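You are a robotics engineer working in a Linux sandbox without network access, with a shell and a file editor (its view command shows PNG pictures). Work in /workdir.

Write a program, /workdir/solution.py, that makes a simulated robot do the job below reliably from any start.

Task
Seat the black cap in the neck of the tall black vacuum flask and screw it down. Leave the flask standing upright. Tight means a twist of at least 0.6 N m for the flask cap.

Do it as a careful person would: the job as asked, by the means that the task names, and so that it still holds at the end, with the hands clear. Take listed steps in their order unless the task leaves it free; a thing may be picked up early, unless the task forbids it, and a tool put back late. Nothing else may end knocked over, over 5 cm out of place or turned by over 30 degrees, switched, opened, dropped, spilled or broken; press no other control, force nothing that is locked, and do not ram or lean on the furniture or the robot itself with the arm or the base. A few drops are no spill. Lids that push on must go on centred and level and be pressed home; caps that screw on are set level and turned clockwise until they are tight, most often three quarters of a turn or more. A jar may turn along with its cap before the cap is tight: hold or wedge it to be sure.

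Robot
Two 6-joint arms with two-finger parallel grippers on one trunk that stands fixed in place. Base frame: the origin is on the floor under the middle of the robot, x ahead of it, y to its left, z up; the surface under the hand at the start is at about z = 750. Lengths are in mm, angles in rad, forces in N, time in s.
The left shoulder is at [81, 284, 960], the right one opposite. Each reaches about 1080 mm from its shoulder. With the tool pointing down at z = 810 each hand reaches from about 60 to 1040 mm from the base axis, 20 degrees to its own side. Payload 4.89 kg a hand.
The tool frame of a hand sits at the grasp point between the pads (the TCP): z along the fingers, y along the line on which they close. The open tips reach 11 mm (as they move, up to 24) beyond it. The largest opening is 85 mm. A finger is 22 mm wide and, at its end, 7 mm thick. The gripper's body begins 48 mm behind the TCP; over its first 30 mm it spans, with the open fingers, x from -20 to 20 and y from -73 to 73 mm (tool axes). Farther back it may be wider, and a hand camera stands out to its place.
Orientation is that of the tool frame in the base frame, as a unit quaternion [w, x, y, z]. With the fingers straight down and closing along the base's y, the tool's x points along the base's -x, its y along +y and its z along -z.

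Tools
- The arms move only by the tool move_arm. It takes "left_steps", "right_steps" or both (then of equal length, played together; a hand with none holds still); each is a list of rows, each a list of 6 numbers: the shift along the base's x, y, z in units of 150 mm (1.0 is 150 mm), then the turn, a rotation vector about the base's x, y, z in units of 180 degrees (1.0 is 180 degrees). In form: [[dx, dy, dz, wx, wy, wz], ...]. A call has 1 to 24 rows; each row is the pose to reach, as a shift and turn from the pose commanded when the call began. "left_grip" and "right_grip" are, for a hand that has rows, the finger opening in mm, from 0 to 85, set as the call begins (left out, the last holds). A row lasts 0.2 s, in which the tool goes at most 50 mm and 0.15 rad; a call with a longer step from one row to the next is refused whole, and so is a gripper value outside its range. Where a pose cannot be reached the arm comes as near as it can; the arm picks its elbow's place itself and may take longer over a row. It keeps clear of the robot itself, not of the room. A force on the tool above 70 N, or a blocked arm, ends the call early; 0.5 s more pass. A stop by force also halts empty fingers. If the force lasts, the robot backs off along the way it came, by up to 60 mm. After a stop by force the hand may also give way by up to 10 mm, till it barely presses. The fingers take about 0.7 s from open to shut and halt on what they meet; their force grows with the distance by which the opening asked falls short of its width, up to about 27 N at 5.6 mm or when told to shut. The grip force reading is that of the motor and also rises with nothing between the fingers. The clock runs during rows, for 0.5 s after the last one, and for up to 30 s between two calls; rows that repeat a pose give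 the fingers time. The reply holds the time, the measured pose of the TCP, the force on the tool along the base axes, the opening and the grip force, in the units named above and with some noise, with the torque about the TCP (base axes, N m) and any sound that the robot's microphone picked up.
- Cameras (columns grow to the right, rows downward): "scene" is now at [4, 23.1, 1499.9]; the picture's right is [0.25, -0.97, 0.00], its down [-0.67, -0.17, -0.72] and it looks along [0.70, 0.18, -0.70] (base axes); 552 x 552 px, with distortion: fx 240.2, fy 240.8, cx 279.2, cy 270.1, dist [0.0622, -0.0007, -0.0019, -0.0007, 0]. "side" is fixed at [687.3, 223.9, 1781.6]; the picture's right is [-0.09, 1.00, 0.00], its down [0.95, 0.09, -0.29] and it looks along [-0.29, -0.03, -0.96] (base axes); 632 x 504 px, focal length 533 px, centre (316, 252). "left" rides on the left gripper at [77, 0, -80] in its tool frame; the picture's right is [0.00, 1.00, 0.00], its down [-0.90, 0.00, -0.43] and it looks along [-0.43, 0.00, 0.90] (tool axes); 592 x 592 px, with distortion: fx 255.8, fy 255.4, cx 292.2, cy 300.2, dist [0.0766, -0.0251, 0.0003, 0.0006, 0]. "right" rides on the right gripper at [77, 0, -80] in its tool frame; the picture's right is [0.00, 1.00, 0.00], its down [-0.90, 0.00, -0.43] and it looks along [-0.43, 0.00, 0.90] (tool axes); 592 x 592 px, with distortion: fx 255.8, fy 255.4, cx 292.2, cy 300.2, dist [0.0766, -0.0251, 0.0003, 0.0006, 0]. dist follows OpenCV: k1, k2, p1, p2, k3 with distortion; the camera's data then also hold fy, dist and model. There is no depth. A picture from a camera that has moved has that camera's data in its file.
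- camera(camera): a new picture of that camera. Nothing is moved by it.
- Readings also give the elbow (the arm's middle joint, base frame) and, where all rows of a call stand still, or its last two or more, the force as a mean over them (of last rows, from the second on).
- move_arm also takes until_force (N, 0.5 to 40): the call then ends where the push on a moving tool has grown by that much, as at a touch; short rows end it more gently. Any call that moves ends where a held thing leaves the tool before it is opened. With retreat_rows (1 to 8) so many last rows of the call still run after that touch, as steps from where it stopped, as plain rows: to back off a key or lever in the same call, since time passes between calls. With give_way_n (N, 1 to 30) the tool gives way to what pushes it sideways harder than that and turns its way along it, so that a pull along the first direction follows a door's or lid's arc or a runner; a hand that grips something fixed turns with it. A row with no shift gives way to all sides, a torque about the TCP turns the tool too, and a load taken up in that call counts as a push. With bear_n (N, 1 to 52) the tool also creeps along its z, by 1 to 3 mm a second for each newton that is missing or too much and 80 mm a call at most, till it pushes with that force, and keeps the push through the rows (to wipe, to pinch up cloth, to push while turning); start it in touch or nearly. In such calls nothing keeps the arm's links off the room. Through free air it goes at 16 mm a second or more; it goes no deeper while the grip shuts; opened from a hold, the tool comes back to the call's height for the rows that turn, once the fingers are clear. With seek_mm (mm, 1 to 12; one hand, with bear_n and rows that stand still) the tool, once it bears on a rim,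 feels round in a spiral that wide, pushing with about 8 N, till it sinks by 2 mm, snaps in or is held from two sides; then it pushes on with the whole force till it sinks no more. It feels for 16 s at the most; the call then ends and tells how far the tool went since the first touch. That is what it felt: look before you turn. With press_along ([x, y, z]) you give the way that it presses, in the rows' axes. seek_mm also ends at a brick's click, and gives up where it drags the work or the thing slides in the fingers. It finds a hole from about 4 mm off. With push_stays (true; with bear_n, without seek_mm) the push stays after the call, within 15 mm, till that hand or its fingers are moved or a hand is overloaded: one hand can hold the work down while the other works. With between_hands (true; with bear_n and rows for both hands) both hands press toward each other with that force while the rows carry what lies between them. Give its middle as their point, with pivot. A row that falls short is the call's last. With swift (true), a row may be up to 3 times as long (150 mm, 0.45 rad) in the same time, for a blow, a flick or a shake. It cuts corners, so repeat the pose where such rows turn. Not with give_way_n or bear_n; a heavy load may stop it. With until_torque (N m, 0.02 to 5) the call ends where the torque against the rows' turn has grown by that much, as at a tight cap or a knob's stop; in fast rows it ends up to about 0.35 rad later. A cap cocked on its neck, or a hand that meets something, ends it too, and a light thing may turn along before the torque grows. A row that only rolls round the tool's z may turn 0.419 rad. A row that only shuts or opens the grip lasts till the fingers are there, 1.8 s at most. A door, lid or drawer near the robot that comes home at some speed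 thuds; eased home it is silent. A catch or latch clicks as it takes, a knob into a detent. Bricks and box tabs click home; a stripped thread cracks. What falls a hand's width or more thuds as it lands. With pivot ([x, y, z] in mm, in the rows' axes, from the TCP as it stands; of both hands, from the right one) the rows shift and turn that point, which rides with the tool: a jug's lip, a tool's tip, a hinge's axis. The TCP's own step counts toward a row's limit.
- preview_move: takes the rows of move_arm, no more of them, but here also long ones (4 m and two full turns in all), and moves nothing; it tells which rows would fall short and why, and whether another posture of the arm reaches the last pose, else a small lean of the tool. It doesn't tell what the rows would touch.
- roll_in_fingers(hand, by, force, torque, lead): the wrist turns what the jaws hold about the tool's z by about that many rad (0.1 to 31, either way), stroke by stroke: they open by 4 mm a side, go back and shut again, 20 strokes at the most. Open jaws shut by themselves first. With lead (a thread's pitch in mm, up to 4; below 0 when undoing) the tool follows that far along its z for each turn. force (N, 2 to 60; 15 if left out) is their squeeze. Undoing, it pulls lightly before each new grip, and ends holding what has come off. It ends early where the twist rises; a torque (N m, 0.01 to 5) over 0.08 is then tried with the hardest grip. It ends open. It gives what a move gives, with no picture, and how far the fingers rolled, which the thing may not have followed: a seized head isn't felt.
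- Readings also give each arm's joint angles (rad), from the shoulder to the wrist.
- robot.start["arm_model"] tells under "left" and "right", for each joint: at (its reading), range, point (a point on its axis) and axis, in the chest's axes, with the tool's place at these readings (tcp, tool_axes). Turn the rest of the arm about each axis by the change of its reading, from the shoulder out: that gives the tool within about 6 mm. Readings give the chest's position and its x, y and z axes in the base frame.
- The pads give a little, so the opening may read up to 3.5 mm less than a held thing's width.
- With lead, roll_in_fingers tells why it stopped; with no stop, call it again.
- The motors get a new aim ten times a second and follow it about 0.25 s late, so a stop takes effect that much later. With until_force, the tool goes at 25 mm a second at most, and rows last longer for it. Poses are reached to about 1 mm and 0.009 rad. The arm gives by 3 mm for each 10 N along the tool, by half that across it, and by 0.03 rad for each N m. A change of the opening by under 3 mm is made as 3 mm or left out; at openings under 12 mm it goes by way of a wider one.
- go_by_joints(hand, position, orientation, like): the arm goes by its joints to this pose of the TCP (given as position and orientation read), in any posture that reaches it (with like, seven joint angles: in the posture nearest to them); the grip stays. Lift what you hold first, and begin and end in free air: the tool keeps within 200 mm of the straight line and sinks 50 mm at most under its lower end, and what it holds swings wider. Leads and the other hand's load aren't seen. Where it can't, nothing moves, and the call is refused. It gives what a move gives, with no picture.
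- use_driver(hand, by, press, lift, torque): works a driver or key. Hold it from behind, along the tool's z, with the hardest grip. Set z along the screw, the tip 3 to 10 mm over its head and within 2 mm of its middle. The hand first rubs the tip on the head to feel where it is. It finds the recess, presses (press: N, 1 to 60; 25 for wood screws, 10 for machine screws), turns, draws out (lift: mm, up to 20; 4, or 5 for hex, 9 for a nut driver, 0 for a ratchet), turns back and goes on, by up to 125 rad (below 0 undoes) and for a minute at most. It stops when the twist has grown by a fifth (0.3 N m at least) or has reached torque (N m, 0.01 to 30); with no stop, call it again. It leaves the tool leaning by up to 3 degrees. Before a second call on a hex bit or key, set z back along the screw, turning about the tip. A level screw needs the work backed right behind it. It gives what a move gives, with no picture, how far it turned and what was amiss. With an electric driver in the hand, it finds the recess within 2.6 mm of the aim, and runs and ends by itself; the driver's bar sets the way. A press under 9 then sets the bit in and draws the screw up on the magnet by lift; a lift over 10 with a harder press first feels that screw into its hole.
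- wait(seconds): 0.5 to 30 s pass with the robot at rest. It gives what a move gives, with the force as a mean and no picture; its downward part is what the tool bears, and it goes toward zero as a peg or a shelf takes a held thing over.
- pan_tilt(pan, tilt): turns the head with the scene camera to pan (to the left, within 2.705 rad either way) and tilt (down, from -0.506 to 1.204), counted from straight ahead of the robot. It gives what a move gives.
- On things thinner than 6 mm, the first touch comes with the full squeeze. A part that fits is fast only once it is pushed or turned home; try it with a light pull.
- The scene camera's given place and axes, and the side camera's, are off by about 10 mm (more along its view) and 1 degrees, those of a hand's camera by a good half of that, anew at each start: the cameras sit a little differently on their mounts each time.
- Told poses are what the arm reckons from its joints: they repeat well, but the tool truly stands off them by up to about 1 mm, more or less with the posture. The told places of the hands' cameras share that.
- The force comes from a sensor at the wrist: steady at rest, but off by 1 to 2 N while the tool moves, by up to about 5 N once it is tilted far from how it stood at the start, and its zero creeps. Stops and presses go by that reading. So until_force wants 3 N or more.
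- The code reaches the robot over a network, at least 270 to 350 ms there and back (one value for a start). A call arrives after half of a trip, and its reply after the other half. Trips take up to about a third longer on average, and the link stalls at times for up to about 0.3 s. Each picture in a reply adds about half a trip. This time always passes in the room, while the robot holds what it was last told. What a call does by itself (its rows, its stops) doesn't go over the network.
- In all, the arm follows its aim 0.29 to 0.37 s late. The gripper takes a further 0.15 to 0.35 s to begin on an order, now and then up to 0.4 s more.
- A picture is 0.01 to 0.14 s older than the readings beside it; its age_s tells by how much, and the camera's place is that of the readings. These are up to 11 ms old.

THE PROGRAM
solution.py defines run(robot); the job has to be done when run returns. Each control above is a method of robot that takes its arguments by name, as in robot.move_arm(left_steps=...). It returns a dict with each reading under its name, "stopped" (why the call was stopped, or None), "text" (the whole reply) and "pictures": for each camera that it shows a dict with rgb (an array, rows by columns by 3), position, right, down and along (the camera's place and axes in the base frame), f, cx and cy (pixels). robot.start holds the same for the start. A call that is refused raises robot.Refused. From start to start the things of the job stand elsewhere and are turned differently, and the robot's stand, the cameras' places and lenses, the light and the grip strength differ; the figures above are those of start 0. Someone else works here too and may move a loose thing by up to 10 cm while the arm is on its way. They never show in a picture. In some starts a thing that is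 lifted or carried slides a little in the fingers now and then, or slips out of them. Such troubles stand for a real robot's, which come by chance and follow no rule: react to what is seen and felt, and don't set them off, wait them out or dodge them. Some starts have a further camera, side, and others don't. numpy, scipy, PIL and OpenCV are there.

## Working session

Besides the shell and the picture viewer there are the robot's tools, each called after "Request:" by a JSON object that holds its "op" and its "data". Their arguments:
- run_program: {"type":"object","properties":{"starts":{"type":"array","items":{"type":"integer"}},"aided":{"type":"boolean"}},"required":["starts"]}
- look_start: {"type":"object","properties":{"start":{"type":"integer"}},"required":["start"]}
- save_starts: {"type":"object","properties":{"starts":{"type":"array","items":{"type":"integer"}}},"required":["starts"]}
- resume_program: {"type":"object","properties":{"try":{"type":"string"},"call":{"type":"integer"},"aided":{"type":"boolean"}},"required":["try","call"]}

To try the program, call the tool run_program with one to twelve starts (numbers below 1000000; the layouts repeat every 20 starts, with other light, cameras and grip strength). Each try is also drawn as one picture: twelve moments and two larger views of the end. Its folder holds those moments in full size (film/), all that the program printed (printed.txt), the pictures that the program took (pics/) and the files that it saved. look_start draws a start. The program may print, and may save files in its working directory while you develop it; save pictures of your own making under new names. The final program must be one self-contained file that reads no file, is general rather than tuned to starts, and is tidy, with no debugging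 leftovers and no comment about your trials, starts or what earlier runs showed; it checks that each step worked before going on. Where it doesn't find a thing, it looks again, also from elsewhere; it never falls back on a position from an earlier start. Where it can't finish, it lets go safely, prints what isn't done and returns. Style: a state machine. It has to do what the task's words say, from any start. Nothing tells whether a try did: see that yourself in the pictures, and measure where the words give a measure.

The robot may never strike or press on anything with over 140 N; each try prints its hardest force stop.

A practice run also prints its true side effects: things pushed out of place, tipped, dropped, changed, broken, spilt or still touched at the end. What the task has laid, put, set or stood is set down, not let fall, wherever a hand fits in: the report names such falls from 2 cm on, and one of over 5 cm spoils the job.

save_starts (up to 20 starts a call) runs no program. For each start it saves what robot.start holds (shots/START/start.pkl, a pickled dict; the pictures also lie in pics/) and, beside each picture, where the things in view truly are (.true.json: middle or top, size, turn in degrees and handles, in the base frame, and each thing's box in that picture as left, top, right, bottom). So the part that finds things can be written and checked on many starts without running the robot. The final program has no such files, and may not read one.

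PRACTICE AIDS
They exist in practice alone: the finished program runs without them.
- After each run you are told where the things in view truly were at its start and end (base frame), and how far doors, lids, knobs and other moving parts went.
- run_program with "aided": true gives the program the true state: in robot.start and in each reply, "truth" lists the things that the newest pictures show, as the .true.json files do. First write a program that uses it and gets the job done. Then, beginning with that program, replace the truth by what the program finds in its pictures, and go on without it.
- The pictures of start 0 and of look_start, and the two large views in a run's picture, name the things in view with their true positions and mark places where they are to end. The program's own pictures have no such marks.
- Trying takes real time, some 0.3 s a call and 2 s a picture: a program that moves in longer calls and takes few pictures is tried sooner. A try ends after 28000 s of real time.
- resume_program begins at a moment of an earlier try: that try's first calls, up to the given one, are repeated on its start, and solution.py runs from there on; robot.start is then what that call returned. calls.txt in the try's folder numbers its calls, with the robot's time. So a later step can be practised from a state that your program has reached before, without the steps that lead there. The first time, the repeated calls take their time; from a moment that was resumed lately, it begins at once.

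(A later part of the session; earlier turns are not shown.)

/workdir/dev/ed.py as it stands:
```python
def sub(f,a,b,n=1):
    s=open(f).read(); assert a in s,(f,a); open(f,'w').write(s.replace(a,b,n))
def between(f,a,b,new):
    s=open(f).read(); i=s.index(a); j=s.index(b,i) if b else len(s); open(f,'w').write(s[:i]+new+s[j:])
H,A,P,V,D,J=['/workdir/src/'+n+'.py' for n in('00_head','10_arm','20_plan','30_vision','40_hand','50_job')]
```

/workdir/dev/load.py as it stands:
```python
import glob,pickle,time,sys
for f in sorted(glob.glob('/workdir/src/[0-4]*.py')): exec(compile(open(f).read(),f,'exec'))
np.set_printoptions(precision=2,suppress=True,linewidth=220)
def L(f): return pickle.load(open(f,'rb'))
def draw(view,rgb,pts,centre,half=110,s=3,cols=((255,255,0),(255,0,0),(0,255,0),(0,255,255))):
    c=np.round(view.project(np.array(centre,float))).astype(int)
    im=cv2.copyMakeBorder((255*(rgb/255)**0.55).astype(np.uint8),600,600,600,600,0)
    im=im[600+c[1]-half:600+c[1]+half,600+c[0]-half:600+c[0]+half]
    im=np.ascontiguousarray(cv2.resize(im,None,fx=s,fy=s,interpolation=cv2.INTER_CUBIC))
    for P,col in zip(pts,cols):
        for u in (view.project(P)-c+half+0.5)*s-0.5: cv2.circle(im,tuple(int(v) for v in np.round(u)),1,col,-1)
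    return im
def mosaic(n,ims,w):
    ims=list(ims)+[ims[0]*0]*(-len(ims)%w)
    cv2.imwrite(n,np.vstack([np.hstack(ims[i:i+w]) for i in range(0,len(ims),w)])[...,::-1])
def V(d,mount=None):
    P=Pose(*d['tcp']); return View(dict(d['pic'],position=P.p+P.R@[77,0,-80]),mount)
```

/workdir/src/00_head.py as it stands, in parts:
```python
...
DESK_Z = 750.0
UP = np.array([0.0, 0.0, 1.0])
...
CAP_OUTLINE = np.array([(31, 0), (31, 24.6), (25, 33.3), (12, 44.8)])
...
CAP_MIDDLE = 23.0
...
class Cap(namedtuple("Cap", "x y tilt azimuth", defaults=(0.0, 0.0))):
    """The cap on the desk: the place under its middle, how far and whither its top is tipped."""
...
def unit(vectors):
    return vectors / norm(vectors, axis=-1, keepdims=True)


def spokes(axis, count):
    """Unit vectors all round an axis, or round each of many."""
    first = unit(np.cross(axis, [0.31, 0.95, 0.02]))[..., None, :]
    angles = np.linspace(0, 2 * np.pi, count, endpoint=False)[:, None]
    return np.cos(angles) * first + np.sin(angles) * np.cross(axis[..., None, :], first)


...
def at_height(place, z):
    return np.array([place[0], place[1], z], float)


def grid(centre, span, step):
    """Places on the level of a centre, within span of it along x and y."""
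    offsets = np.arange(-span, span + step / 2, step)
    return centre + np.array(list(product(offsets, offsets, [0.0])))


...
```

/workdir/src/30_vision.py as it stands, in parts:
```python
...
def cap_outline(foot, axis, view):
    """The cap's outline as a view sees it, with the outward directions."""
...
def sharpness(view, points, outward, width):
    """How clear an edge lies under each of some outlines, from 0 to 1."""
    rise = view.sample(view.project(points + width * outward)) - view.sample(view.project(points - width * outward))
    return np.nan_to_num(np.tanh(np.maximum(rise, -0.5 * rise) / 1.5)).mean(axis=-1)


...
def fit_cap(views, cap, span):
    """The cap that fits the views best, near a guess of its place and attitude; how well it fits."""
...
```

View /workdir/runs/019_start104/film.png

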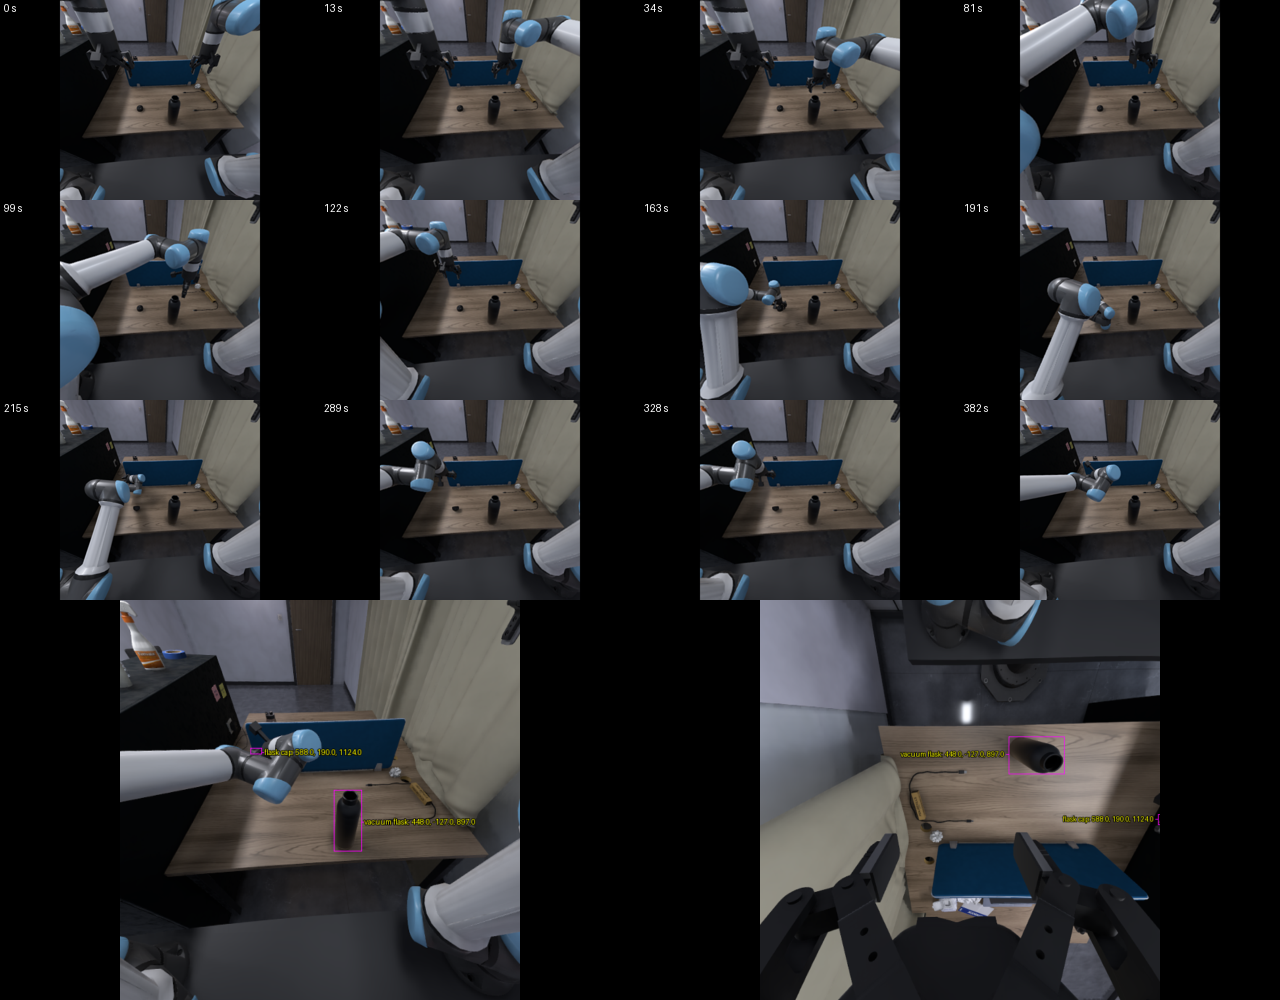

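```bash
cd /workdir && grep -n "17[357]\.[0-9] s\|289\.\|29[0-9]\." runs/019_start104/calls.txt | head -12; grep -v "pic \|cpu 0.0" runs/019_start104/log.txt | sed -n '/STATE transfer/,$p' | cut -c1-200 | head -40; cat > solution.py <<'E'
def run(robot):
    r=robot.start
    for k in ('time_s','left_position','left_orientation','left_joint angles','left_elbow','left_contact_force'): print(k,r[k])
    for i in range(3):
        r=robot.wait(seconds=0.5); print(r['left_position'],r['left_joint angles'],r['left_contact_force'])
    r=robot.move_arm(left_steps=[[0]*6]); print(r['left_position'],r['left_joint angles'],r['left_contact_force']); 
    r=robot.move_arm(left_steps=[[0]*6],left_grip=85); print(r['left_position'],r['left_joint angles'],r['left_contact_force']); print(r['text'][:900])
    for i in range(3):
        r=robot.wait(seconds=0.5); print(r['left_position'],r['left_joint angles'],r['left_contact_force'])
E
```

```text
67:67 173.2 s move_arm
68:68 175.4 s move_arm
69:69 177.2 s move_arm
115:115 289.4 s wait
116:116 289.8 s camera
117:117 290.4 s camera
118:118 291.1 s camera
119:119 291.8 s camera
120:120 296.9 s move_arm
121:121 297.3 s camera
STATE transfer va [448.0, -127.0, 897.0] y53.0 t0 cap [589.0, 200.0, 775.0] y160.0 t139
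   258.6 move l n7 [592.5, 197.8, 1123.5] w52.8 g0.1 F[-0.3, -0.2, 1.5] T[0.04, 0.07, 0.01] 
   268.4 move l n12 [591.7, 198.1, 909.0] w52.8 g0.1 F[-0.6, -0.3, 2.1] T[0.05, 0.11, 0.04] 
   273.3 move l n5 [591.6, 199.3, 837.9] w52.8 g0.1 F[-0.4, -0.2, 1.7] T[0.02, 0.1, 0.02] 
   275.8 move l n3 [594.7, 199.2, 838.9] w52.8 g0.2 F[-0.5, 0.4, 1.9] T[-0.05, 0.11, -0.03] 
   277.9 move l n4 [595.0, 198.9, 818.7] w45.5 g0.2 F[-0.4, -0.1, 1.1] T[-0.02, 0.03, -0.01] STOP stopped in row 2 (left hand): the force on the tool changed 
TROUBLE the left hand was stopped on its way
  cpu 0.8 flask [ 448.53 -126.97 1045.  ] cap [593.22 199.21 165.58 175.34] leads [(588, 198)] off None lean 0.0 left None turned 0.0
STATE recover va [448.0, -127.0, 897.0] y53.0 t0 cap [587.0, 206.0, 775.0] y170.0 t139
   279.6 move l n1 [595.2, 199.1, 819.6] w85.3 g0.1 F[-0.8, -0.2, 0.9] T[0.03, -0.01, 0.02] 
   282.9 move l n4 [594.2, 199.2, 874.3] w85.3 g0.1 F[-0.3, -0.3, 1.0] T[0.04, 0.05, 0.0] 
   285.5 move l n8 [594.3, 198.8, 1121.3] w85.3 g0.1 F[-0.4, -0.8, 1.2] T[0.08, 0.08, 0.07] 
   289.4 wait l n0 [594.4, 198.8, 1121.1] w85.3 g0.1 F[-0.1, -0.8, 1.2] T[0.08, 0.1, 0.07] 
STATE survey va [448.0, -127.0, 897.0] y53.0 t0 cap [587.0, 208.0, 775.0] y165.0 t139
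  cpu 1.4 flask [ 448. -134. 1045.] cap [593.22 199.21 165.58 175.34] leads [(592, 202)] off None lean 0.0 left None turned 0.0
STATE pinpoint va [448.0, -127.0, 897.0] y53.0 t0 cap [587.0, 208.0, 775.0] y165.0 t139
   296.9 move l n13 [468.8, -154.0, 1245.2] w85.3 g0.1 F[0.3, 0.2, 0.3] T[-0.03, 0.06, -0.01] 
  cpu 0.4 flask [ 448.12 -126.98 1045.  ] cap [593.22 199.21 165.58 175.34] leads [(592, 202)] off None lean 0.0 left None turned 0.0
STATE inspect va [448.0, -127.0, 897.0] y53.0 t0 cap [587.0, 208.0, 775.0] y165.0 t139
   301.0 move l n10 [412.4, 112.3, 1121.0] w85.3 g0.1 F[0.6, -0.5, -0.2] T[0.07, 0.09, 0.0] 
   304.3 move l n8 [501.8, -68.3, 1121.1] w85.3 g0.1 F[0.8, -0.2, -0.1] T[0.02, 0.12, 0.0] 
   307.9 move l n10 [592.3, 202.6, 1120.8] w85.3 g0.1 F[0.5, -0.8, -0.3] T[0.09, 0.06, 0.0] 
  cpu 15.2 flask [ 448.12 -126.98 1045.  ] cap [587.28 207.2  134.24 180.97] leads [(587, 207)] off None lean 0.0 left None turned 0.0
STATE assign_hands va [448.0, -127.0, 897.0] y53.0 t0 cap [587.0, 208.0, 775.0] y165.0 t139
  cpu 1.8 flask [ 448.12 -126.98 1045.  ] cap [587.28 207.2  134.24 180.97] leads [(587, 207)] off None lean 0.0 left None turned 0.0
STATE transfer va [448.0, -127.0, 897.0] y53.0 t0 cap [587.0, 208.0, 775.0] y165.0 t139
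   327.7 move l n8 [590.2, 206.5, 1124.0] w85.3 g0.0 F[-0.5, -0.2, 1.2] T[0.03, 0.03, 0.02] 
   337.5 move l n12 [591.2, 207.7, 908.6] w85.3 g0.0 F[-0.6, -0.3, 1.2] T[0.01, 0.03, 0.04] 
   342.3 move l n5 [590.3, 208.6, 838.8] w85.3 g0.0 F[-0.2, -0.1, 2.0] T[0.0, 0.14, 0.0] 
   344.7 move l n3 [584.1, 209.5, 838.9] w85.3 g0.0 F[-0.3, -0.7, 1.3] T[0.07, 0.06, 0.04] 
   346.3 move l n3 [585.0, 207.6, 838.9] w85.3 g0.0 F[-0.8, -0.1, 1.8] T[0.0, 0.06, 0.01] 
   347.9 move l n3 [583.9, 208.6, 838.5] w85.3 g0.0 F[-0.7, -0.8, 2.0] T[0.08, 0.09, 0.05] 
   351.5 move l n4 [584.5, 208.7, 779.0] w85.3 g0.1 F[-0.2, 0.0, 2.1] T[-0.01, 0.14, -0.01] 
   353.9 move l n1 [584.5, 208.6, 779.2] w61.5 g24.3 F[-0.1, -0.3, 2.2] T[0.04, 0.15, 0.03] 
   357.1 move l n11 [585.0, 208.5, 1120.6] w61.5 g23.8 F[-0.8, -0.6, 0.9] T[0.06, 0.03, 0.04] 
   362.3 move l n24 [584.8, 186.6, 1126.4] w61.5 g24.0 F[-2.0, -1.8, 2.5] T[-0.17, 0.1, -0.05] 
TROUBLE the left hand fell short of its goal
  cpu 0.8 flask [ 448.12 -126.98 1045.  ] cap [580.79 208.23 132.39 182.03] leads [(587, 207)] off None lean 0.0 left None turned 0.0
STATE recover va [448.0, -127.0, 897.0] y53.0 t0 cap [588.0, 190.0, 1124.0] y-119.0 t43
   363.6 move l n4 [584.7, 186.8, 1126.5] w61.5 g23.6 F[-2.4, -1.7, 2.0] T[-0.12, 0.03, -0.08] 
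```

Request:
{"op": "resume_program", "data": {"try": "runs/019_start104", "call": 68}}

```text
start 104: the program ran to its end; ended at 187 s after 8 calls; force stops 0; side effects: flask/cap tipped; picture: runs/020_start104/film.png
truly, at the start (base frame, mm): vacuum flask middle [448.0, -127.0, 897.0], turned 53.0 degrees
truly, at the end (base frame, mm): vacuum flask middle [448.0, -127.0, 897.0], turned 53.0 degrees; flask cap middle [556.0, 205.0, 773.0], turned 149.0 degrees
time_s 175.4
left_position [591.3, 225.6, 910.9]
left_orientation [0.637, -0.215, 0.716, 0.188]
left_joint angles [0.487, 0.899, 0.0, 2.016, 4.243, 2.625, 0.216]
left_elbow [350.9, 258.0, 1225.1]
left_contact_force [-2.3, -1.2, 3.2]
[591.4, 225.7, 911.0] [0.485, 0.899, 0.0, 2.018, 4.243, 2.623, 0.216] [-2.6, -1.4, 3.5]
[591.4, 225.7, 911.0] [0.485, 0.899, 0.0, 2.018, 4.243, 2.623, 0.216] [-2.7, -1.5, 3.4]
[591.4, 225.7, 910.9] [0.485, 0.899, 0.0, 2.018, 4.243, 2.623, 0.216] [-2.6, -1.6, 3.7]
[591.4, 225.7, 911.0] [0.485, 0.899, 0.0, 2.018, 4.243, 2.623, 0.216] [-2.4, -1.3, 3.6]
[598.6, 224.2, 910.9] [0.487, 0.899, 0.0, 1.99, 4.194, 2.649, 0.222] [15.3, 2.8, 12.6]
time_s: 182.4
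left_position: [598.6, 224.2, 910.9]
left_orientation: [0.63, -0.219, 0.717, 0.202]
left_contact_force: [15.3, 2.8, 12.6]
left_mean force: [6.63, -2.99, 4.98]
left_wrist_torque: [-0.1, 1.4, -0.57]
left_grip_width: 83.2
left_grip_force: 0.1
left_joint angles: [0.487, 0.899, 0.0, 1.99, 4.194, 2.649, 0.222]
left_elbow: [350.9, 257.9, 1223.9]
right_position: [421.0, -400.5, 1439.7]
right_orientation: [0.002, 0.0, 1.0, 0.0]
right_contact_force: [-0.1, 0.1, 0.6]
right_mean force: [-0.12, -0.34, 0.58]
right_wrist_torque: [-0.02, -0.03, 0.01]
right_grip_width: 85.3
right_grip_force: 0.1
right_joint angles: [-0.326, -0.051, 0.0, 0.761, 0.714, 1.569, -0.326]
right_elbow: [41.9, -407.0, 1384.1]
left joints allow a turn about the tool's z of: [1.92, -2.793]
chest position: [0.3, -0.2, 959.9]
chest axes: [[1.0, 0.0, -0.0004], [0.0, 1.0, 0.0003], [0.0004, -0.0003, 1.0]]
head pan, tilt: [
[599.5, 226.3, 914.2] [0.483, 0.89, 0.0, 1.995, 4.182, 2.646, 0.229] [8.9, 4.6, 9.5]
[594.5, 226.5, 911.7] [0.483, 0.89, 0.0, 2.014, 4.21, 2.627, 0.225] [9.3, -4.3, -0.1]
[594.9, 226.7, 912.0] [0.482, 0.888, 0.0, 2.014, 4.206, 2.628, 0.227] [7.7, -2.7, -0.9]
```

```bash
cd /workdir && cat > solution.py <<'E'
import cv2,numpy as np
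def run(robot):
    r=robot.start
    ims=[]
    robot.pan_tilt(pan=0.5,tilt=0.95)
    print(robot.preview_move(left_steps=[[0,0,0.3,0,0,0]])['text'][:500])
    r=robot.move_arm(left_steps=[[0]*6],left_grip=70); print(r['left_position'],r['left_joint angles'],r['left_contact_force'],r['left_grip_width'])
    for i in range(2):
        r=robot.wait(seconds=0.5); print(r['left_position'],r['left_joint angles'],r['left_contact_force'])
    r=robot.move_arm(left_steps=[[0]*6],left_grip=85); print(r['left_position'],r['left_joint angles'],r['left_contact_force'],r['left_grip_width'])
    for i in range(3):
        r=robot.wait(seconds=0.5); print(r['left_position'],r['left_joint angles'],r['left_contact_force'])
    for c in ('scene','left'): ims.append(cv2.resize(robot.camera(camera=c)['pictures'][c]['rgb'],(700,700)))
    cv2.imwrite('both.png',np.hstack(ims)[...,::-1])
E
```

```text
(no output)
```

Request:
{"op": "resume_program", "data": {"try": "runs/019_start104", "call": 68}}

```text
start 104: the program ran to its end; ended at 190 s after 11 calls; force stops 0; side effects: flask/cap tipped; picture: runs/021_start104/film.png
truly, at the start (base frame, mm): vacuum flask middle [448.0, -127.0, 897.0], turned 53.0 degrees
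truly, at the end (base frame, mm): vacuum flask middle [448.0, -127.0, 897.0], turned 53.0 degrees; flask cap middle [560.0, 195.0, 775.0], turned 114.0 degrees
every row is in reach
[591.4, 225.6, 911.3] [0.485, 0.899, 0.0, 2.016, 4.245, 2.623, 0.206] [-2.6, -1.0, 3.5] 70.5
[591.4, 225.6, 911.3] [0.485, 0.899, 0.0, 2.016, 4.245, 2.623, 0.206] [-2.6, -1.4, 3.3]
[591.4, 225.6, 911.3] [0.485, 0.899, 0.0, 2.016, 4.245, 2.623, 0.206] [-2.6, -0.8, 3.3]
[596.7, 224.1, 910.5] [0.487, 0.899, 0.0, 1.998, 4.204, 2.642, 0.222] [12.3, -0.2, 11.6] 83.5
[598.3, 224.2, 910.2] [0.489, 0.901, 0.0, 1.99, 4.194, 2.649, 0.225] [14.9, 1.2, 12.0]
[597.0, 225.8, 913.3] [0.483, 0.888, 0.0, 2.005, 4.196, 2.635, 0.227] [5.6, 2.8, 6.0]
[598.3, 224.7, 912.1] [0.487, 0.895, 0.0, 1.995, 4.191, 2.646, 0.227] [11.5, 3.7, 10.7]
```

View /workdir/runs/021_start104/both.png

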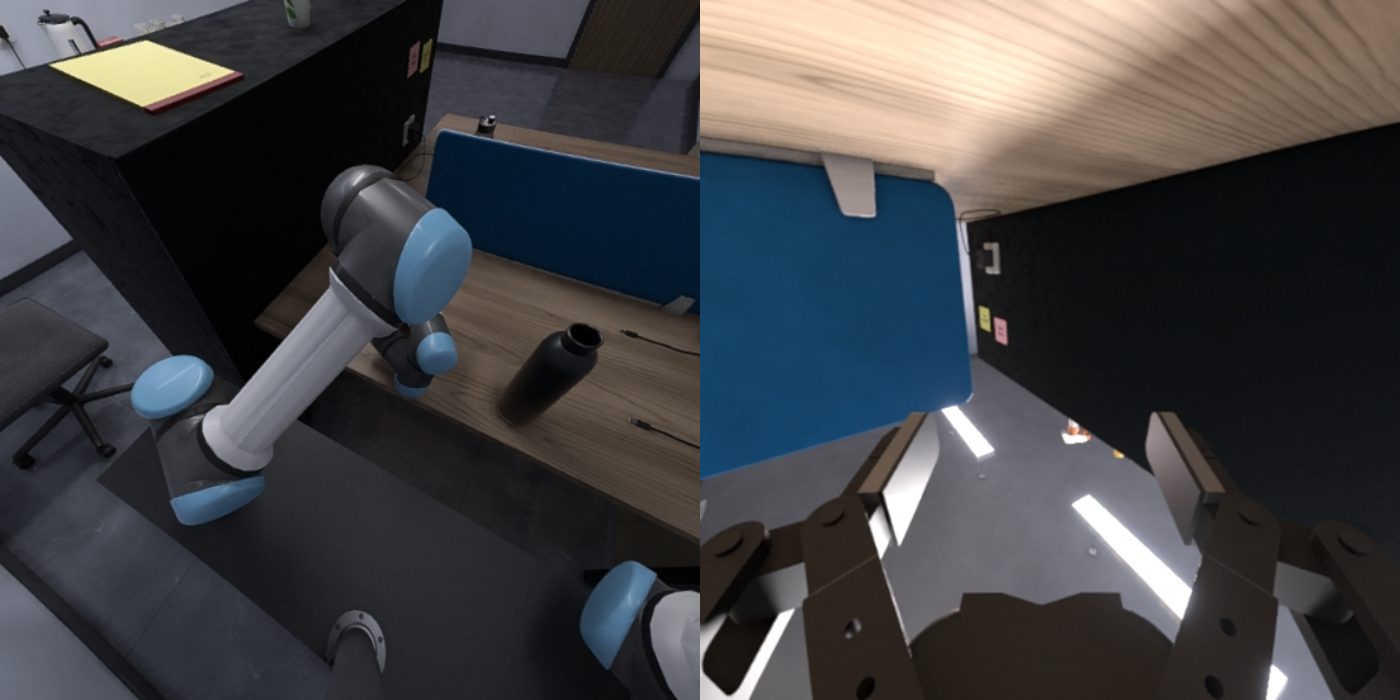

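```bash
cd /workdir && cat > dev/brief.py <<'E'
import sys,re
# states, troubles and the few lines before each trouble
f=sys.argv[1]; L=[l.rstrip() for l in open(f) if not l.startswith('  pic')]
lo,hi=(float(sys.argv[2]),float(sys.argv[3])) if len(sys.argv)>2 else (0,1e9)
t=0
for i,l in enumerate(L):
    m=re.match(r'\s+([\d.]+) (move|wait|pan_)',l)
    if m: t=float(m.group(1))
    if not lo<=t<=hi: continue
    short=lambda s:re.sub(r' T\[.*?\]','',s).replace('stopped in ','')[:150]
    if l.startswith('TROUBLE'):
        for k in L[max(0,i-2):i]: print(short(k))
        print(l[:80])
    elif l.startswith('STATE') and l.split()[1] in('assign_hands','recover','transfer','sweep'): print(t,l.split()[1],l[l.find('cap'):])
    elif l.startswith('  cpu') and i+1<len(L) and L[i+1].startswith(('STATE assign','STATE recover')): print('     est',l[l.find('] cap')+2:l.find(' off')],l[l.find('lean'):][:40])
E
python3 dev/brief.py runs/019_start105/log.txt 300 1000 | head -70
```

```text
327.7 recover cap [695.0, 12.0, 773.0] y-109.0 t180
     est cap [692.92  11.09 180.     0.  ] leads [(692, 11)] lean 0.0 right None turned 0.0
357.4 assign_hands cap [695.0, 12.0, 773.0] y-109.0 t180
357.4 transfer cap [695.0, 12.0, 773.0] y-109.0 t180
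   410.6 move r n3 [649.0, 120.4, 1121.4] w61.2 g23.6 F[-0.5, -0.7, 2.3]
   412.8 move r n17 [649.2, 120.2, 1085.7] w28.8 g2.3 F[-0.3, -0.4, 2.5] STOP row 2 (right hand): the held thing left the tool;
TROUBLE the right hand was stopped on its way
     est cap [694.52  11.78 180.     0.  ] leads [(692, 11)] lean 0.0 right None turned 0.0
412.8 recover cap [678.0, 88.0, 781.0] y-12.0 t156
420.2 sweep cap [698.0, 66.0, 775.0] y-10.0 t139
     est cap [696.38  66.23 134.47 141.23] leads [(696, 66)] lean 0.0 right None turned 0.0
483.8 assign_hands cap [698.0, 66.0, 775.0] y-10.0 t139
483.8 transfer cap [698.0, 66.0, 775.0] y-10.0 t139
   522.6 move r n1 [699.9, 64.2, 777.7] w60.8 g23.8 F[-0.2, -0.3, 1.3]
   524.6 move r n11 [699.8, 63.9, 940.5] w10.1 g0.0 F[0.6, -0.5, 1.0] STOP row 5 (right hand): the held thing left the tool;
TROUBLE the right hand was stopped: stopped in row 5 (right hand): the held thin
     est cap [697.95  66.56 138.87 134.55] leads [(696, 66)] lean 0.0 right None turned 0.0
524.6 recover cap [675.0, 87.0, 773.0] y-20.0 t179
     est cap [674.32  85.99  21.35 193.87] leads [(674, 85)] lean 0.0 right None turned 0.0
553.4 assign_hands cap [676.0, 86.0, 773.0] y-20.0 t180
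553.4 transfer cap [676.0, 86.0, 773.0] y-20.0 t180
   595.5 move r n8 [649.4, 119.3, 1121.5] w61.6 g23.1 F[0.8, -0.3, -0.3]
   605.5 move r n17 [649.5, 120.0, 893.0] w0.0 g7.6 F[0.9, -0.1, 0.6] STOP row 13 (right hand): the held thing left the tool
TROUBLE the right hand was stopped on its way
     est cap [673.6   86.53  22.62 177.53] leads [(674, 85)] lean 0.0 right None turned 0.0
605.5 recover cap [562.0, 73.0, 776.0] y-144.0 t6
617.0 sweep cap [569.0, 77.0, 773.0] y-144.0 t0
     est cap [568.06  77.63   0.     0.  ] leads [(568, 77)] lean 0.0 right None turned 0.0
678.0 assign_hands cap [569.0, 77.0, 773.0] y-144.0 t0
725.1 recover cap [661.0, 7.0, 780.0] y-137.0 t141
     est cap [659.21   7.54 130.85 289.15] leads [(659, 7)] lean 0.0 right None turned 0.0
752.9 assign_hands cap [661.0, 9.0, 775.0] y-138.0 t139
752.9 transfer cap [661.0, 9.0, 775.0] y-138.0 t139
   792.8 move r n1 [659.8, 11.1, 778.2] w61.6 g23.1 F[1.2, 0.7, -0.1]
   795.8 move r n11 [659.3, 11.3, 1121.3] w43.6 g2.1 F[1.4, 0.5, -1.3] STOP row 11 (right hand): the held thing left the tool
TROUBLE the right hand was stopped: stopped in row 11 (right hand): the held thi
     est cap [660.54   8.69 139.92 294.98] leads [(659, 7)] lean 0.0 right None turned 0.0
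795.8 recover cap [493.0, 48.0, 776.0] y-78.0 t152
801.7 sweep cap [493.0, 48.0, 776.0] y-78.0 t152
     est cap [ 989.37 -519.62  124.59  184.24] leads [(989, -519)] lean 0.0 right None turned 0.0
859.8 assign_hands cap [493.0, 48.0, 776.0] y-78.0 t152
  cpu 15.8 flask [ 741.81 -251.54 1045.  ] cap [ 989.37 -519.62  124.59  184.24] leads [(989, -519)] off None lean 0.0 right None turned 0.0
STATE assign_hands va [742.0, -252.0, 897.0] y-140.0 t0 cap [493.0, 48.0, 776.0] y-78.0 t152
TROUBLE the cap is out of reach
     est cap [ 989.37 -519.62  124.59  184.24] leads [(989, -519)] lean 0.0 right None turned 0.0
859.8 recover cap [493.0, 48.0, 776.0] y-78.0 t152
887.3 sweep cap [493.0, 48.0, 776.0] y-78.0 t152
     est cap [1005.88 -518.59   41.76   -1.7 ] leads [(1005, -518)] lean 0.0 right None turned 0.0
944.3 assign_hands cap [493.0, 48.0, 776.0] y-78.0 t152
  cpu 15.3 flask [ 741.97 -251.54 1045.  ] cap [1005.88 -518.59   41.76   -1.7 ] leads [(1005, -518)] off None lean 0.0 right None turned 0.0
STATE assign_hands va [742.0, -252.0, 897.0] y-140.0 t0 cap [493.0, 48.0, 776.0] y-78.0 t152
TROUBLE the cap is out of reach
     est cap [1005.88 -518.59   41.76   -1.7 ] leads [(1005, -518)] lean 0.0 right None turned 0.0
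944.3 recover cap [493.0, 48.0, 776.0] y-78.0 t152
971.1 sweep cap [493.0, 48.0, 776.0] y-78.0 t152
```

```bash
cd /workdir && python3 dev/brief.py runs/019_start107/log.txt 0 990 | head -80
```

```text
     est cap [599.12 170.1    0.     0.  ] leads [(599, 170)] lean None left None turned 0.0
50.1 assign_hands cap [600.0, 170.0, 773.0] y90.0 t0
103.2 recover cap [548.0, 175.0, 801.0] y-100.0 t116
     est cap [604.23 202.49  25.74  59.68] leads [(604, 202)] lean 0.0 left None turned 0.0
128.8 assign_hands cap [601.0, 200.0, 773.0] y173.0 t180
128.8 transfer cap [601.0, 200.0, 773.0] y173.0 t180
     est cap [599.24 255.21 131.15 232.61] leads [(599, 255)] lean 0.0 left None turned 0.0
219.0 assign_hands cap [604.0, 261.0, 773.0] y129.0 t180
219.0 transfer cap [604.0, 261.0, 773.0] y129.0 t180
   239.8 move l n12 [601.1, 257.6, 1123.6] w85.3 g0.1 F[0.5, 0.1, 0.5]
   249.5 move l n12 [602.0, 258.3, 909.2] w85.3 g0.1 F[0.8, -0.1, 0.8]
TROUBLE the cap no longer lies under the hand
     est cap [599.24 255.21 131.15 232.61] leads [(599, 255)] lean 0.0 left None turned 0.0
249.5 recover cap [604.0, 261.0, 773.0] y129.0 t180
     est cap [601.38 259.34  22.84 199.5 ] leads [(601, 259)] lean 0.0 left None turned 0.0
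279.2 assign_hands cap [604.0, 261.0, 773.0] y129.0 t180
279.2 transfer cap [604.0, 261.0, 773.0] y129.0 t180
   324.9 move l n1 [603.4, 259.8, 778.6] w61.6 g23.0 F[0.3, 0.3, 0.6]
   326.6 move l n11 [603.5, 259.8, 941.9] w0.0 g16.6 F[0.7, 0.0, 0.0] STOP row 5 (left hand): the held thing left the tool;
TROUBLE the left hand was stopped: stopped in row 5 (left hand): the held thing 
     est cap [601.02 259.85  23.65 187.89] leads [(601, 259)] lean 0.0 left None turned 0.0
326.6 recover cap [604.0, 262.0, 773.0] y139.0 t180
     est cap [601.05 259.33  24.5  208.95] leads [(601, 259)] lean 0.0 left None turned 0.0
355.1 assign_hands cap [604.0, 262.0, 773.0] y139.0 t180
355.1 transfer cap [604.0, 262.0, 773.0] y139.0 t180
     est cap [587.37 249.13  25.61 211.11] leads [(587, 249)] lean 0.0 left None turned 0.0
436.3 assign_hands cap [590.0, 252.0, 773.0] y96.0 t180
436.3 transfer cap [590.0, 252.0, 773.0] y96.0 t180
   480.5 move l n6 [599.0, 249.8, 1121.3] w61.1 g22.7 F[0.2, -0.1, 0.2]
   483.1 move l n17 [599.0, 249.8, 1074.8] w44.5 g1.4 F[0.4, -0.2, 0.8] STOP row 3 (left hand): the held thing left the tool;
TROUBLE the left hand was stopped on its way
     est cap [588.52 250.85  21.65 195.94] leads [(587, 249)] lean 0.0 left None turned 0.0
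483.1 recover cap [593.0, 248.0, 779.0] y69.0 t143
     est cap [580.92 248.57  22.96  48.81] leads [(580, 248)] lean 0.0 left None turned 0.0
507.9 assign_hands cap [577.0, 246.0, 773.0] y64.0 t180
507.9 transfer cap [577.0, 246.0, 773.0] y64.0 t180
     est cap [599.32 256.87  24.15 203.81] leads [(599, 256)] lean 0.0 left None turned 0.0
587.8 assign_hands cap [602.0, 259.0, 773.0] y54.0 t180
587.8 transfer cap [602.0, 259.0, 773.0] y54.0 t180
     est cap [599.36 255.76  24.2  211.09] leads [(599, 255)] lean 0.0 left None turned 0.0
669.5 assign_hands cap [602.0, 258.0, 773.0] y-35.0 t180
669.5 transfer cap [602.0, 258.0, 773.0] y-35.0 t180
   707.1 move l n1 [602.0, 257.3, 779.1] w61.6 g22.9 F[0.1, -0.1, 3.5]
   710.2 move l n11 [601.5, 257.2, 1120.2] w49.7 g2.2 F[0.5, 0.0, 0.5] STOP row 11 (left hand): the held thing left the tool;
TROUBLE the left hand was stopped: stopped in row 11 (left hand): the held thing
     est cap [599.85 256.86  22.3  200.43] leads [(599, 255)] lean 0.0 left None turned 0.0
710.2 recover cap [604.0, 216.0, 779.0] y-22.0 t177
     est cap [603.84 215.35 180.     0.  ] leads [(603, 215)] lean 0.0 left None turned 0.0
733.3 assign_hands cap [605.0, 216.0, 773.0] y-23.0 t180
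733.3 transfer cap [605.0, 216.0, 773.0] y-23.0 t180
   781.9 move l n11 [605.5, 215.8, 1120.8] w61.6 g23.0 F[0.3, 0.4, -0.6]
   787.0 move l n24 [591.1, 255.3, 1129.0] w6.0 g1.5 F[0.8, 0.4, 0.1] STOP row 21 (left hand): the held thing left the tool;
TROUBLE the left hand was stopped: stopped in row 21 (left hand): the held thing
     est cap [605.51 215.57 180.     0.  ] leads [(603, 215)] lean 0.0 left None turned 0.0
787.0 recover cap [516.0, 335.0, 773.0] y164.0 t0
793.0 sweep cap [516.0, 335.0, 773.0] y164.0 t0
     est cap [514.55 334.84   0.     0.  ] leads [(514, 334)] lean 0.0 left None turned 0.0
851.4 assign_hands cap [516.0, 335.0, 773.0] y164.0 t0
910.8 recover cap [576.0, 159.0, 773.0] y-102.0 t180
     est cap [575.57 158.17 180.     0.  ] leads [(575, 158)] lean 0.24434609527920614 left None turne
939.9 assign_hands cap [576.0, 159.0, 773.0] y-102.0 t180
939.9 transfer cap [576.0, 159.0, 773.0] y-102.0 t180
```

```bash
cd /workdir && cat > /tmp/t1.py <<'E'
import sys; sys.path.insert(0,'/workdir/dev')
from load import *
ims=[]
fs=[f for f in sorted(glob.glob('/workdir/runs/019*/*_transfer_*.pkl'))]
sel=[]
for f in fs:
    d=L(f); t=d['truth']['flask cap']
    if d['tcp'][0][2]<850: sel.append((f,d,t))
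print(len(sel))
for f,d,t in sel[:12]:
    v=V(d,d['mount']); c=np.array(t['centre'])
    if t['tilt']>170: cap=Cap(c[0],c[1],np.pi)
    else: cap=max((fit_cap([v],Cap(c[0],c[1],np.radians(139),a),4) for a in np.arange(8)*np.pi/4),key=lambda r:r[1])[0]
    P,o=cap_outline(cap.foot,cap.axis,v); print(f[-30:],c,t['yaw'],t['tilt'],np.array(cap[:2]),np.degrees(cap[2:]))
    ims.append(draw(v,d['pic']['rgb'],[P[::2]],c,half=75,s=2))
mosaic('/tmp/m.png',ims,4)
print(t)
E
python3 /tmp/t1.py
```

```text
15
_start104/42_transfer_left.pkl [589. 200. 775.] 160.0 139 [590.67 201.16] [139.09 178.56]
_start104/52_transfer_left.pkl [587. 208. 775.] 165.0 139 [588.13 209.33] [137.27 183.18]
tart105/108_transfer_right.pkl [676.  86. 773.] -20.0 180 [676.  86.] [180.   0.]
tart105/146_transfer_right.pkl [661.   9. 775.] -138.0 139 [652.4   11.28] [140.45 222.02]
start105/70_transfer_right.pkl [695.  12. 773.] -109.0 180 [695.  12.] [180.   0.]
start105/98_transfer_right.pkl [698.  66. 775.] -10.0 139 [697.92  67.73] [139.43 133.7 ]
start107/127_transfer_left.pkl [576. 159. 773.] -102.0 180 [576. 159.] [180.   0.]
_start107/29_transfer_left.pkl [601. 200. 773.] 173.0 180 [601. 200.] [180.   0.]
_start107/43_transfer_left.pkl [604. 261. 773.] 129.0 180 [604. 261.] [180.   0.]
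_start107/53_transfer_left.pkl [604. 262. 773.] 139.0 180 [604. 262.] [180.   0.]
_start107/58_transfer_left.pkl [590. 252. 773.] 96.0 180 [590. 252.] [180.   0.]
_start107/68_transfer_left.pkl [577. 246. 773.] 64.0 180 [577. 246.] [180.   0.]
{'name': 'flask cap', 'centre': [577.0, 246.0, 773.0], 'size': [62.0, 62.0, 46.0], 'yaw': 64.0, 'tilt': 180, 'foot_top_z': [750.0, 795.0]}
```

View /tmp/m.png

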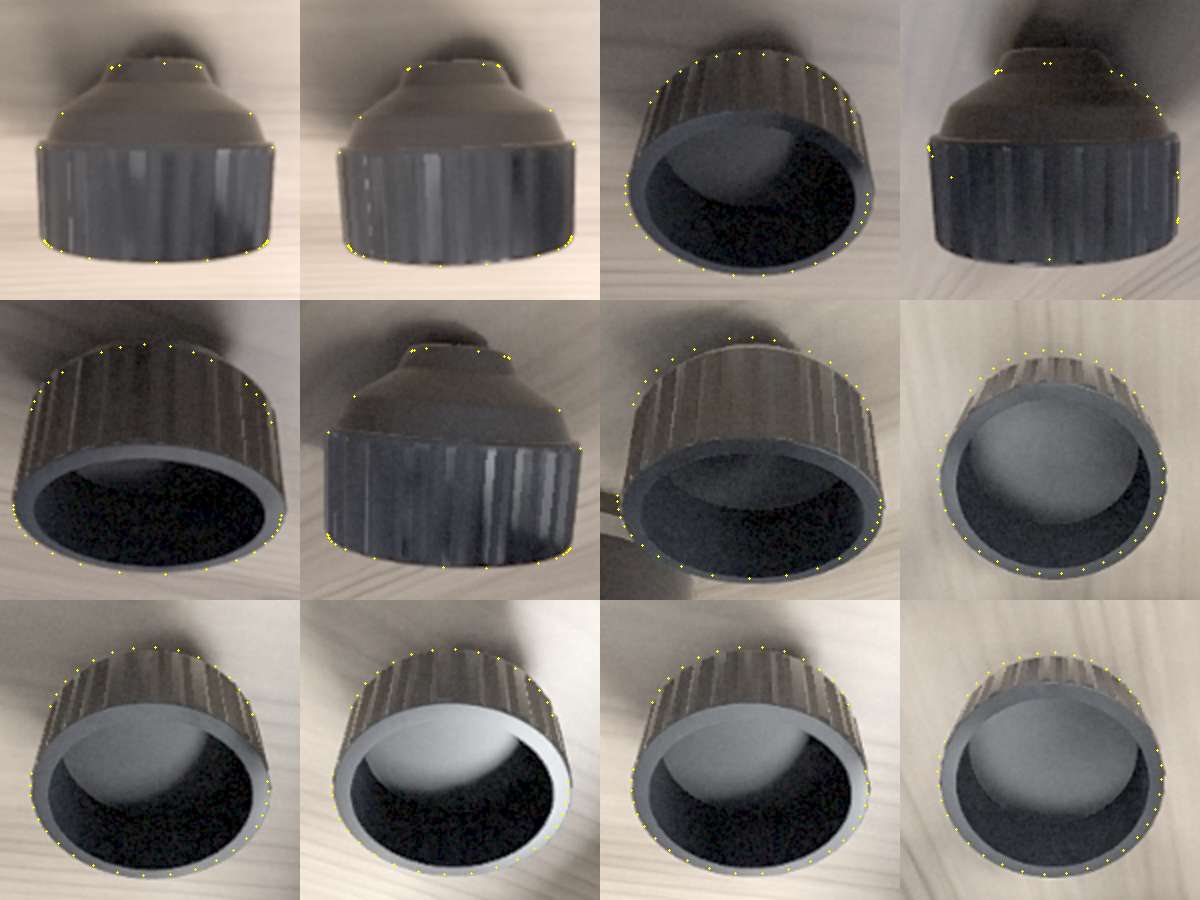

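```bash
cd /workdir && python3 - <<'E'
import sys; sys.path.insert(0,'dev')
from ed import *
between(V,"def cap_outline","def sharpness",'''def cap_outline(foot, axis, view):
    """Evenly spaced points on the cap's outline as a view sees it, with the outward directions."""
    sight = unit(foot + CAP_MIDDLE * axis - view.place)
    outward = spokes(sight, 144)
    for _ in range(3):
        along = outward @ axis
        across = outward - np.outer(along, axis)
        reaches = np.column_stack([norm(across, axis=1), along]) @ CAP_OUTLINE.T
        radii, heights = CAP_OUTLINE[np.argmax(reaches, axis=1)].T
        corners = foot + radii[:, None] * unit(across) + np.outer(heights, axis)
        rays = unit(corners - view.place)
        outward = unit(outward - np.sum(outward * rays, axis=1, keepdims=True) * rays)
    corners = np.vstack([corners, corners[:1]])
    way = np.append(0, np.cumsum(norm(np.cross(np.diff(corners, axis=0), rays), axis=1)))
    points = np.column_stack([np.interp(np.arange(72) / 72 * way[-1], way, part) for part in corners.T])
    return points, unit(np.cross(np.roll(points, -1, axis=0) - np.roll(points, 1, axis=0), points - view.place))


''')
E
cat > dev/tcap.py <<'E'
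import sys,re,os; sys.path.insert(0,'/workdir/dev')
from load import *
def groups(pat):
    out=[]
    for run in sorted(glob.glob(pat)):
        fs=sorted(glob.glob(run+'/*_inspect_*.pkl'),key=lambda f:int(os.path.basename(f).split('_')[0]))
        k=0
        while k+3<=len(fs):
            n=[int(os.path.basename(f).split('_')[0]) for f in fs[k:k+3]]
            if n[2]-n[0]!=2: k+=1; continue
            ds=[L(f) for f in fs[k:k+3]]; k+=3
            lead=at_height(ds[2]['tcp'][0],DESK_Z); t=ds[2]['truth'].get('flask cap')
            ok=t is not None and norm((lead-t['centre'])[:2])<45
            out.append((run[-12:]+':%d'%n[0],ds,lead,t if ok else None))
    return out
if __name__=='__main__':
  G=groups('/workdir/runs/019*'); ims=[]; nf=0
  for name,ds,lead,t in G:
    vs=[V(d,d['mount']) for d in ds]
    if t is None:
        nf+=1
        if nf>8: continue
    near=fit_cap(vs,Cap(*lead[:2]),40)[0]; row=[]
    for tilt in (0,40,90,139,180):
        best=[]
        for az in np.arange(8 if 0<tilt<180 else 1)*np.pi/4:
            cap=Cap(near.x,near.y,np.radians(tilt),az); shifts=grid(np.zeros(3),12,1.5)
            sc=sum(sharpness(v,P+shifts[:,None],o,2.0) for v in vs for P,o in[cap_outline(cap.foot,cap.axis,v)])/3
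            best.append((sc.max(),Cap(*(cap.place+shifts[sc.argmax()])[:2],*cap[2:])))
        s,cap=max(best); c2,sh=fit_cap(vs,cap,3)
        s2=np.mean([sharpness(v,*cap_outline(c2.foot,c2.axis,v),1.5) for v in vs])
        row.append('%3d:%.2f>%3.0f %.2f/%.2f'%(tilt,s,np.degrees(c2.tilt),sh,s2))
    print(name[-8:],t['tilt'] if t else '---',*row,sep=' | ')
    if t is None: ims+=[draw(vs[0],ds[0]['pic']['rgb'],[],lead+23*UP,half=50,s=2)]
  if ims: mosaic('/tmp/m.png',ims,4)
E
time python3 dev/tcap.py
```

```text
rt104:15 | 0 |   0:0.96>  0 0.97/0.92 |  40:0.62>  5 0.99/0.93 |  90:0.64> 93 0.45/0.58 | 139:0.67>130 0.49/0.59 | 180:0.59>180 0.34/0.52
rt104:27 | 0 |   0:0.97>  0 0.94/0.93 |  40:0.65> 26 0.47/0.60 |  90:0.65>108 0.44/0.61 | 139:0.70>124 0.50/0.63 | 180:0.60>180 0.29/0.52
rt104:38 | 139 |   0:0.80>  0 0.50/0.75 |  40:0.79> 39 0.54/0.74 |  90:0.78>110 0.70/0.77 | 139:0.94>134 0.92/0.91 | 180:0.74>180 0.53/0.67
rt104:48 | 139 |   0:0.79>  0 0.52/0.74 |  40:0.78> 39 0.57/0.74 |  90:0.77>109 0.69/0.79 | 139:0.94>134 0.92/0.91 | 180:0.72>180 0.50/0.66
rt105:15 | 0 |   0:0.94>  0 0.99/0.90 |  40:0.54> 30 0.50/0.52 |  90:0.59> 92 0.43/0.52 | 139:0.60>137 0.49/0.54 | 180:0.58>180 0.40/0.50
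rt105:44 | 0 |   0:0.92>  0 0.90/0.88 |  40:0.61>  3 0.95/0.89 |  90:0.62> 99 0.47/0.58 | 139:0.68>138 0.45/0.61 | 180:0.61>180 0.31/0.51
rt105:55 | 0 |   0:0.93>  0 1.00/0.89 |  40:0.61> 36 0.43/0.53 |  90:0.56> 91 0.34/0.50 | 139:0.61>139 0.39/0.52 | 180:0.57>180 0.31/0.48
rt105:66 | 180 |   0:0.62>  0 0.50/0.53 |  40:0.83> 24 0.76/0.75 |  90:0.79> 90 0.66/0.72 | 139:0.81>139 0.58/0.72 | 180:0.85>180 0.83/0.78
rt105:94 | 139 |   0:0.71>  0 0.61/0.64 |  40:0.76> 41 0.59/0.71 |  90:0.73> 99 0.64/0.67 | 139:0.91>136 0.94/0.87 | 180:0.76>180 0.59/0.69
t105:104 | 180 |   0:0.62>  0 0.52/0.53 |  40:0.80> 22 0.72/0.74 |  90:0.77> 90 0.54/0.69 | 139:0.78>134 0.65/0.70 | 180:0.84>180 0.70/0.78
t105:132 | 0 |   0:0.93>  0 0.88/0.88 |  40:0.58> 38 0.44/0.54 |  90:0.58> 92 0.43/0.53 | 139:0.61>139 0.46/0.55 | 180:0.56>180 0.37/0.46
t105:142 | 139 |   0:0.68>  0 0.56/0.62 |  40:0.81> 34 0.59/0.73 |  90:0.75> 90 0.62/0.70 | 139:0.85>138 0.83/0.84 | 180:0.80>180 0.61/0.75
t105:170 | --- |   0:0.17>  0 0.18/0.14 |  40:0.18> 36 0.20/0.15 |  90:0.20> 92 0.21/0.17 | 139:0.19>140 0.17/0.15 | 180:0.18>180 0.15/0.15
t105:196 | --- |   0:0.17>  0 0.23/0.14 |  40:0.18> 32 0.22/0.15 |  90:0.19> 94 0.22/0.16 | 139:0.18>138 0.20/0.15 | 180:0.17>180 0.18/0.14
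t105:222 | --- |   0:0.18>  0 0.22/0.15 |  40:0.18> 27 0.21/0.16 |  90:0.20> 95 0.23/0.16 | 139:0.18>138 0.17/0.16 | 180:0.17>180 0.16/0.15
t105:244 | --- |   0:0.17>  0 0.19/0.14 |  40:0.18> 41 0.19/0.15 |  90:0.20> 93 0.23/0.16 | 139:0.18>136 0.19/0.15 | 180:0.18>180 0.15/0.15
t105:270 | --- |   0:0.18>  0 0.23/0.14 |  40:0.18> 42 0.19/0.15 |  90:0.20> 93 0.23/0.16 | 139:0.18>137 0.18/0.16 | 180:0.18>180 0.17/0.15
t105:292 | --- |   0:0.17>  0 0.21/0.14 |  40:0.18> 31 0.21/0.16 |  90:0.20> 95 0.20/0.15 | 139:0.18>139 0.20/0.15 | 180:0.18>180 0.15/0.14
t105:318 | --- |   0:0.17>  0 0.23/0.14 |  40:0.18> 34 0.20/0.16 |  90:0.20> 89 0.20/0.17 | 139:0.19>139 0.22/0.16 | 180:0.18>180 0.18/0.15
t105:340 | --- |   0:0.17>  0 0.19/0.14 |  40:0.18> 31 0.20/0.15 |  90:0.20> 93 0.22/0.17 | 139:0.19>140 0.19/0.15 | 180:0.18>180 0.16/0.15
rt107:15 | 0 |   0:0.96>  0 0.96/0.94 |  40:0.66> 34 0.48/0.61 |  90:0.61>102 0.44/0.58 | 139:0.69>134 0.50/0.63 | 180:0.62>180 0.35/0.51
rt107:25 | 180 |   0:0.75>  0 0.50/0.64 |  40:0.85> 30 0.78/0.80 |  90:0.79> 82 0.65/0.76 | 139:0.84>132 0.71/0.75 | 180:0.83>180 0.78/0.76
rt107:30 | 180 |   0:0.74>  0 0.51/0.63 |  40:0.85> 32 0.76/0.80 |  90:0.81> 90 0.75/0.75 | 139:0.84>133 0.67/0.75 | 180:0.81>180 0.73/0.74
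rt107:39 | 180 |   0:0.74>  0 0.48/0.63 |  40:0.85> 23 0.80/0.78 |  90:0.80> 90 0.70/0.75 | 139:0.83>135 0.69/0.75 | 180:0.80>180 0.66/0.73
rt107:49 | 180 |   0:0.76>  0 0.51/0.64 |  40:0.84> 28 0.75/0.76 |  90:0.79> 90 0.71/0.74 | 139:0.83>135 0.73/0.74 | 180:0.80>180 0.63/0.72
rt107:54 | 180 |   0:0.73>  0 0.45/0.64 |  40:0.87> 28 0.79/0.79 |  90:0.82> 88 0.76/0.76 | 139:0.86>139 0.64/0.80 | 180:0.84>180 0.71/0.77
rt107:64 | 180 |   0:0.76>  0 0.47/0.67 |  40:0.87> 34 0.78/0.81 |  90:0.81> 86 0.67/0.76 | 139:0.85>134 0.73/0.77 | 180:0.83>180 0.74/0.75
rt107:69 | 180 |   0:0.73>  0 0.51/0.61 |  40:0.85> 25 0.75/0.78 |  90:0.80> 86 0.62/0.75 | 139:0.84>135 0.73/0.76 | 180:0.80>180 0.71/0.73
rt107:74 | 180 |   0:0.74>  0 0.52/0.62 |  40:0.86> 31 0.78/0.80 |  90:0.80> 90 0.71/0.75 | 139:0.83>137 0.71/0.75 | 180:0.81>180 0.70/0.73
rt107:84 | 180 |   0:0.78>  0 0.56/0.65 |  40:0.86> 25 0.79/0.77 |  90:0.81> 83 0.67/0.75 | 139:0.85>135 0.72/0.77 | 180:0.83>180 0.76/0.77
t107:112 | 0 |   0:0.80>  0 0.88/0.76 |  40:0.59> 38 0.51/0.54 |  90:0.60> 92 0.50/0.54 | 139:0.61>136 0.51/0.55 | 180:0.58>180 0.40/0.48
t107:123 | 180 |   0:0.75>  0 0.45/0.67 |  40:0.87> 26 0.85/0.80 |  90:0.80> 89 0.73/0.75 | 139:0.85>139 0.71/0.79 | 180:0.84>180 0.86/0.78
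real	3m7.898s
user	3m6.458s
sys	0m1.132s
```

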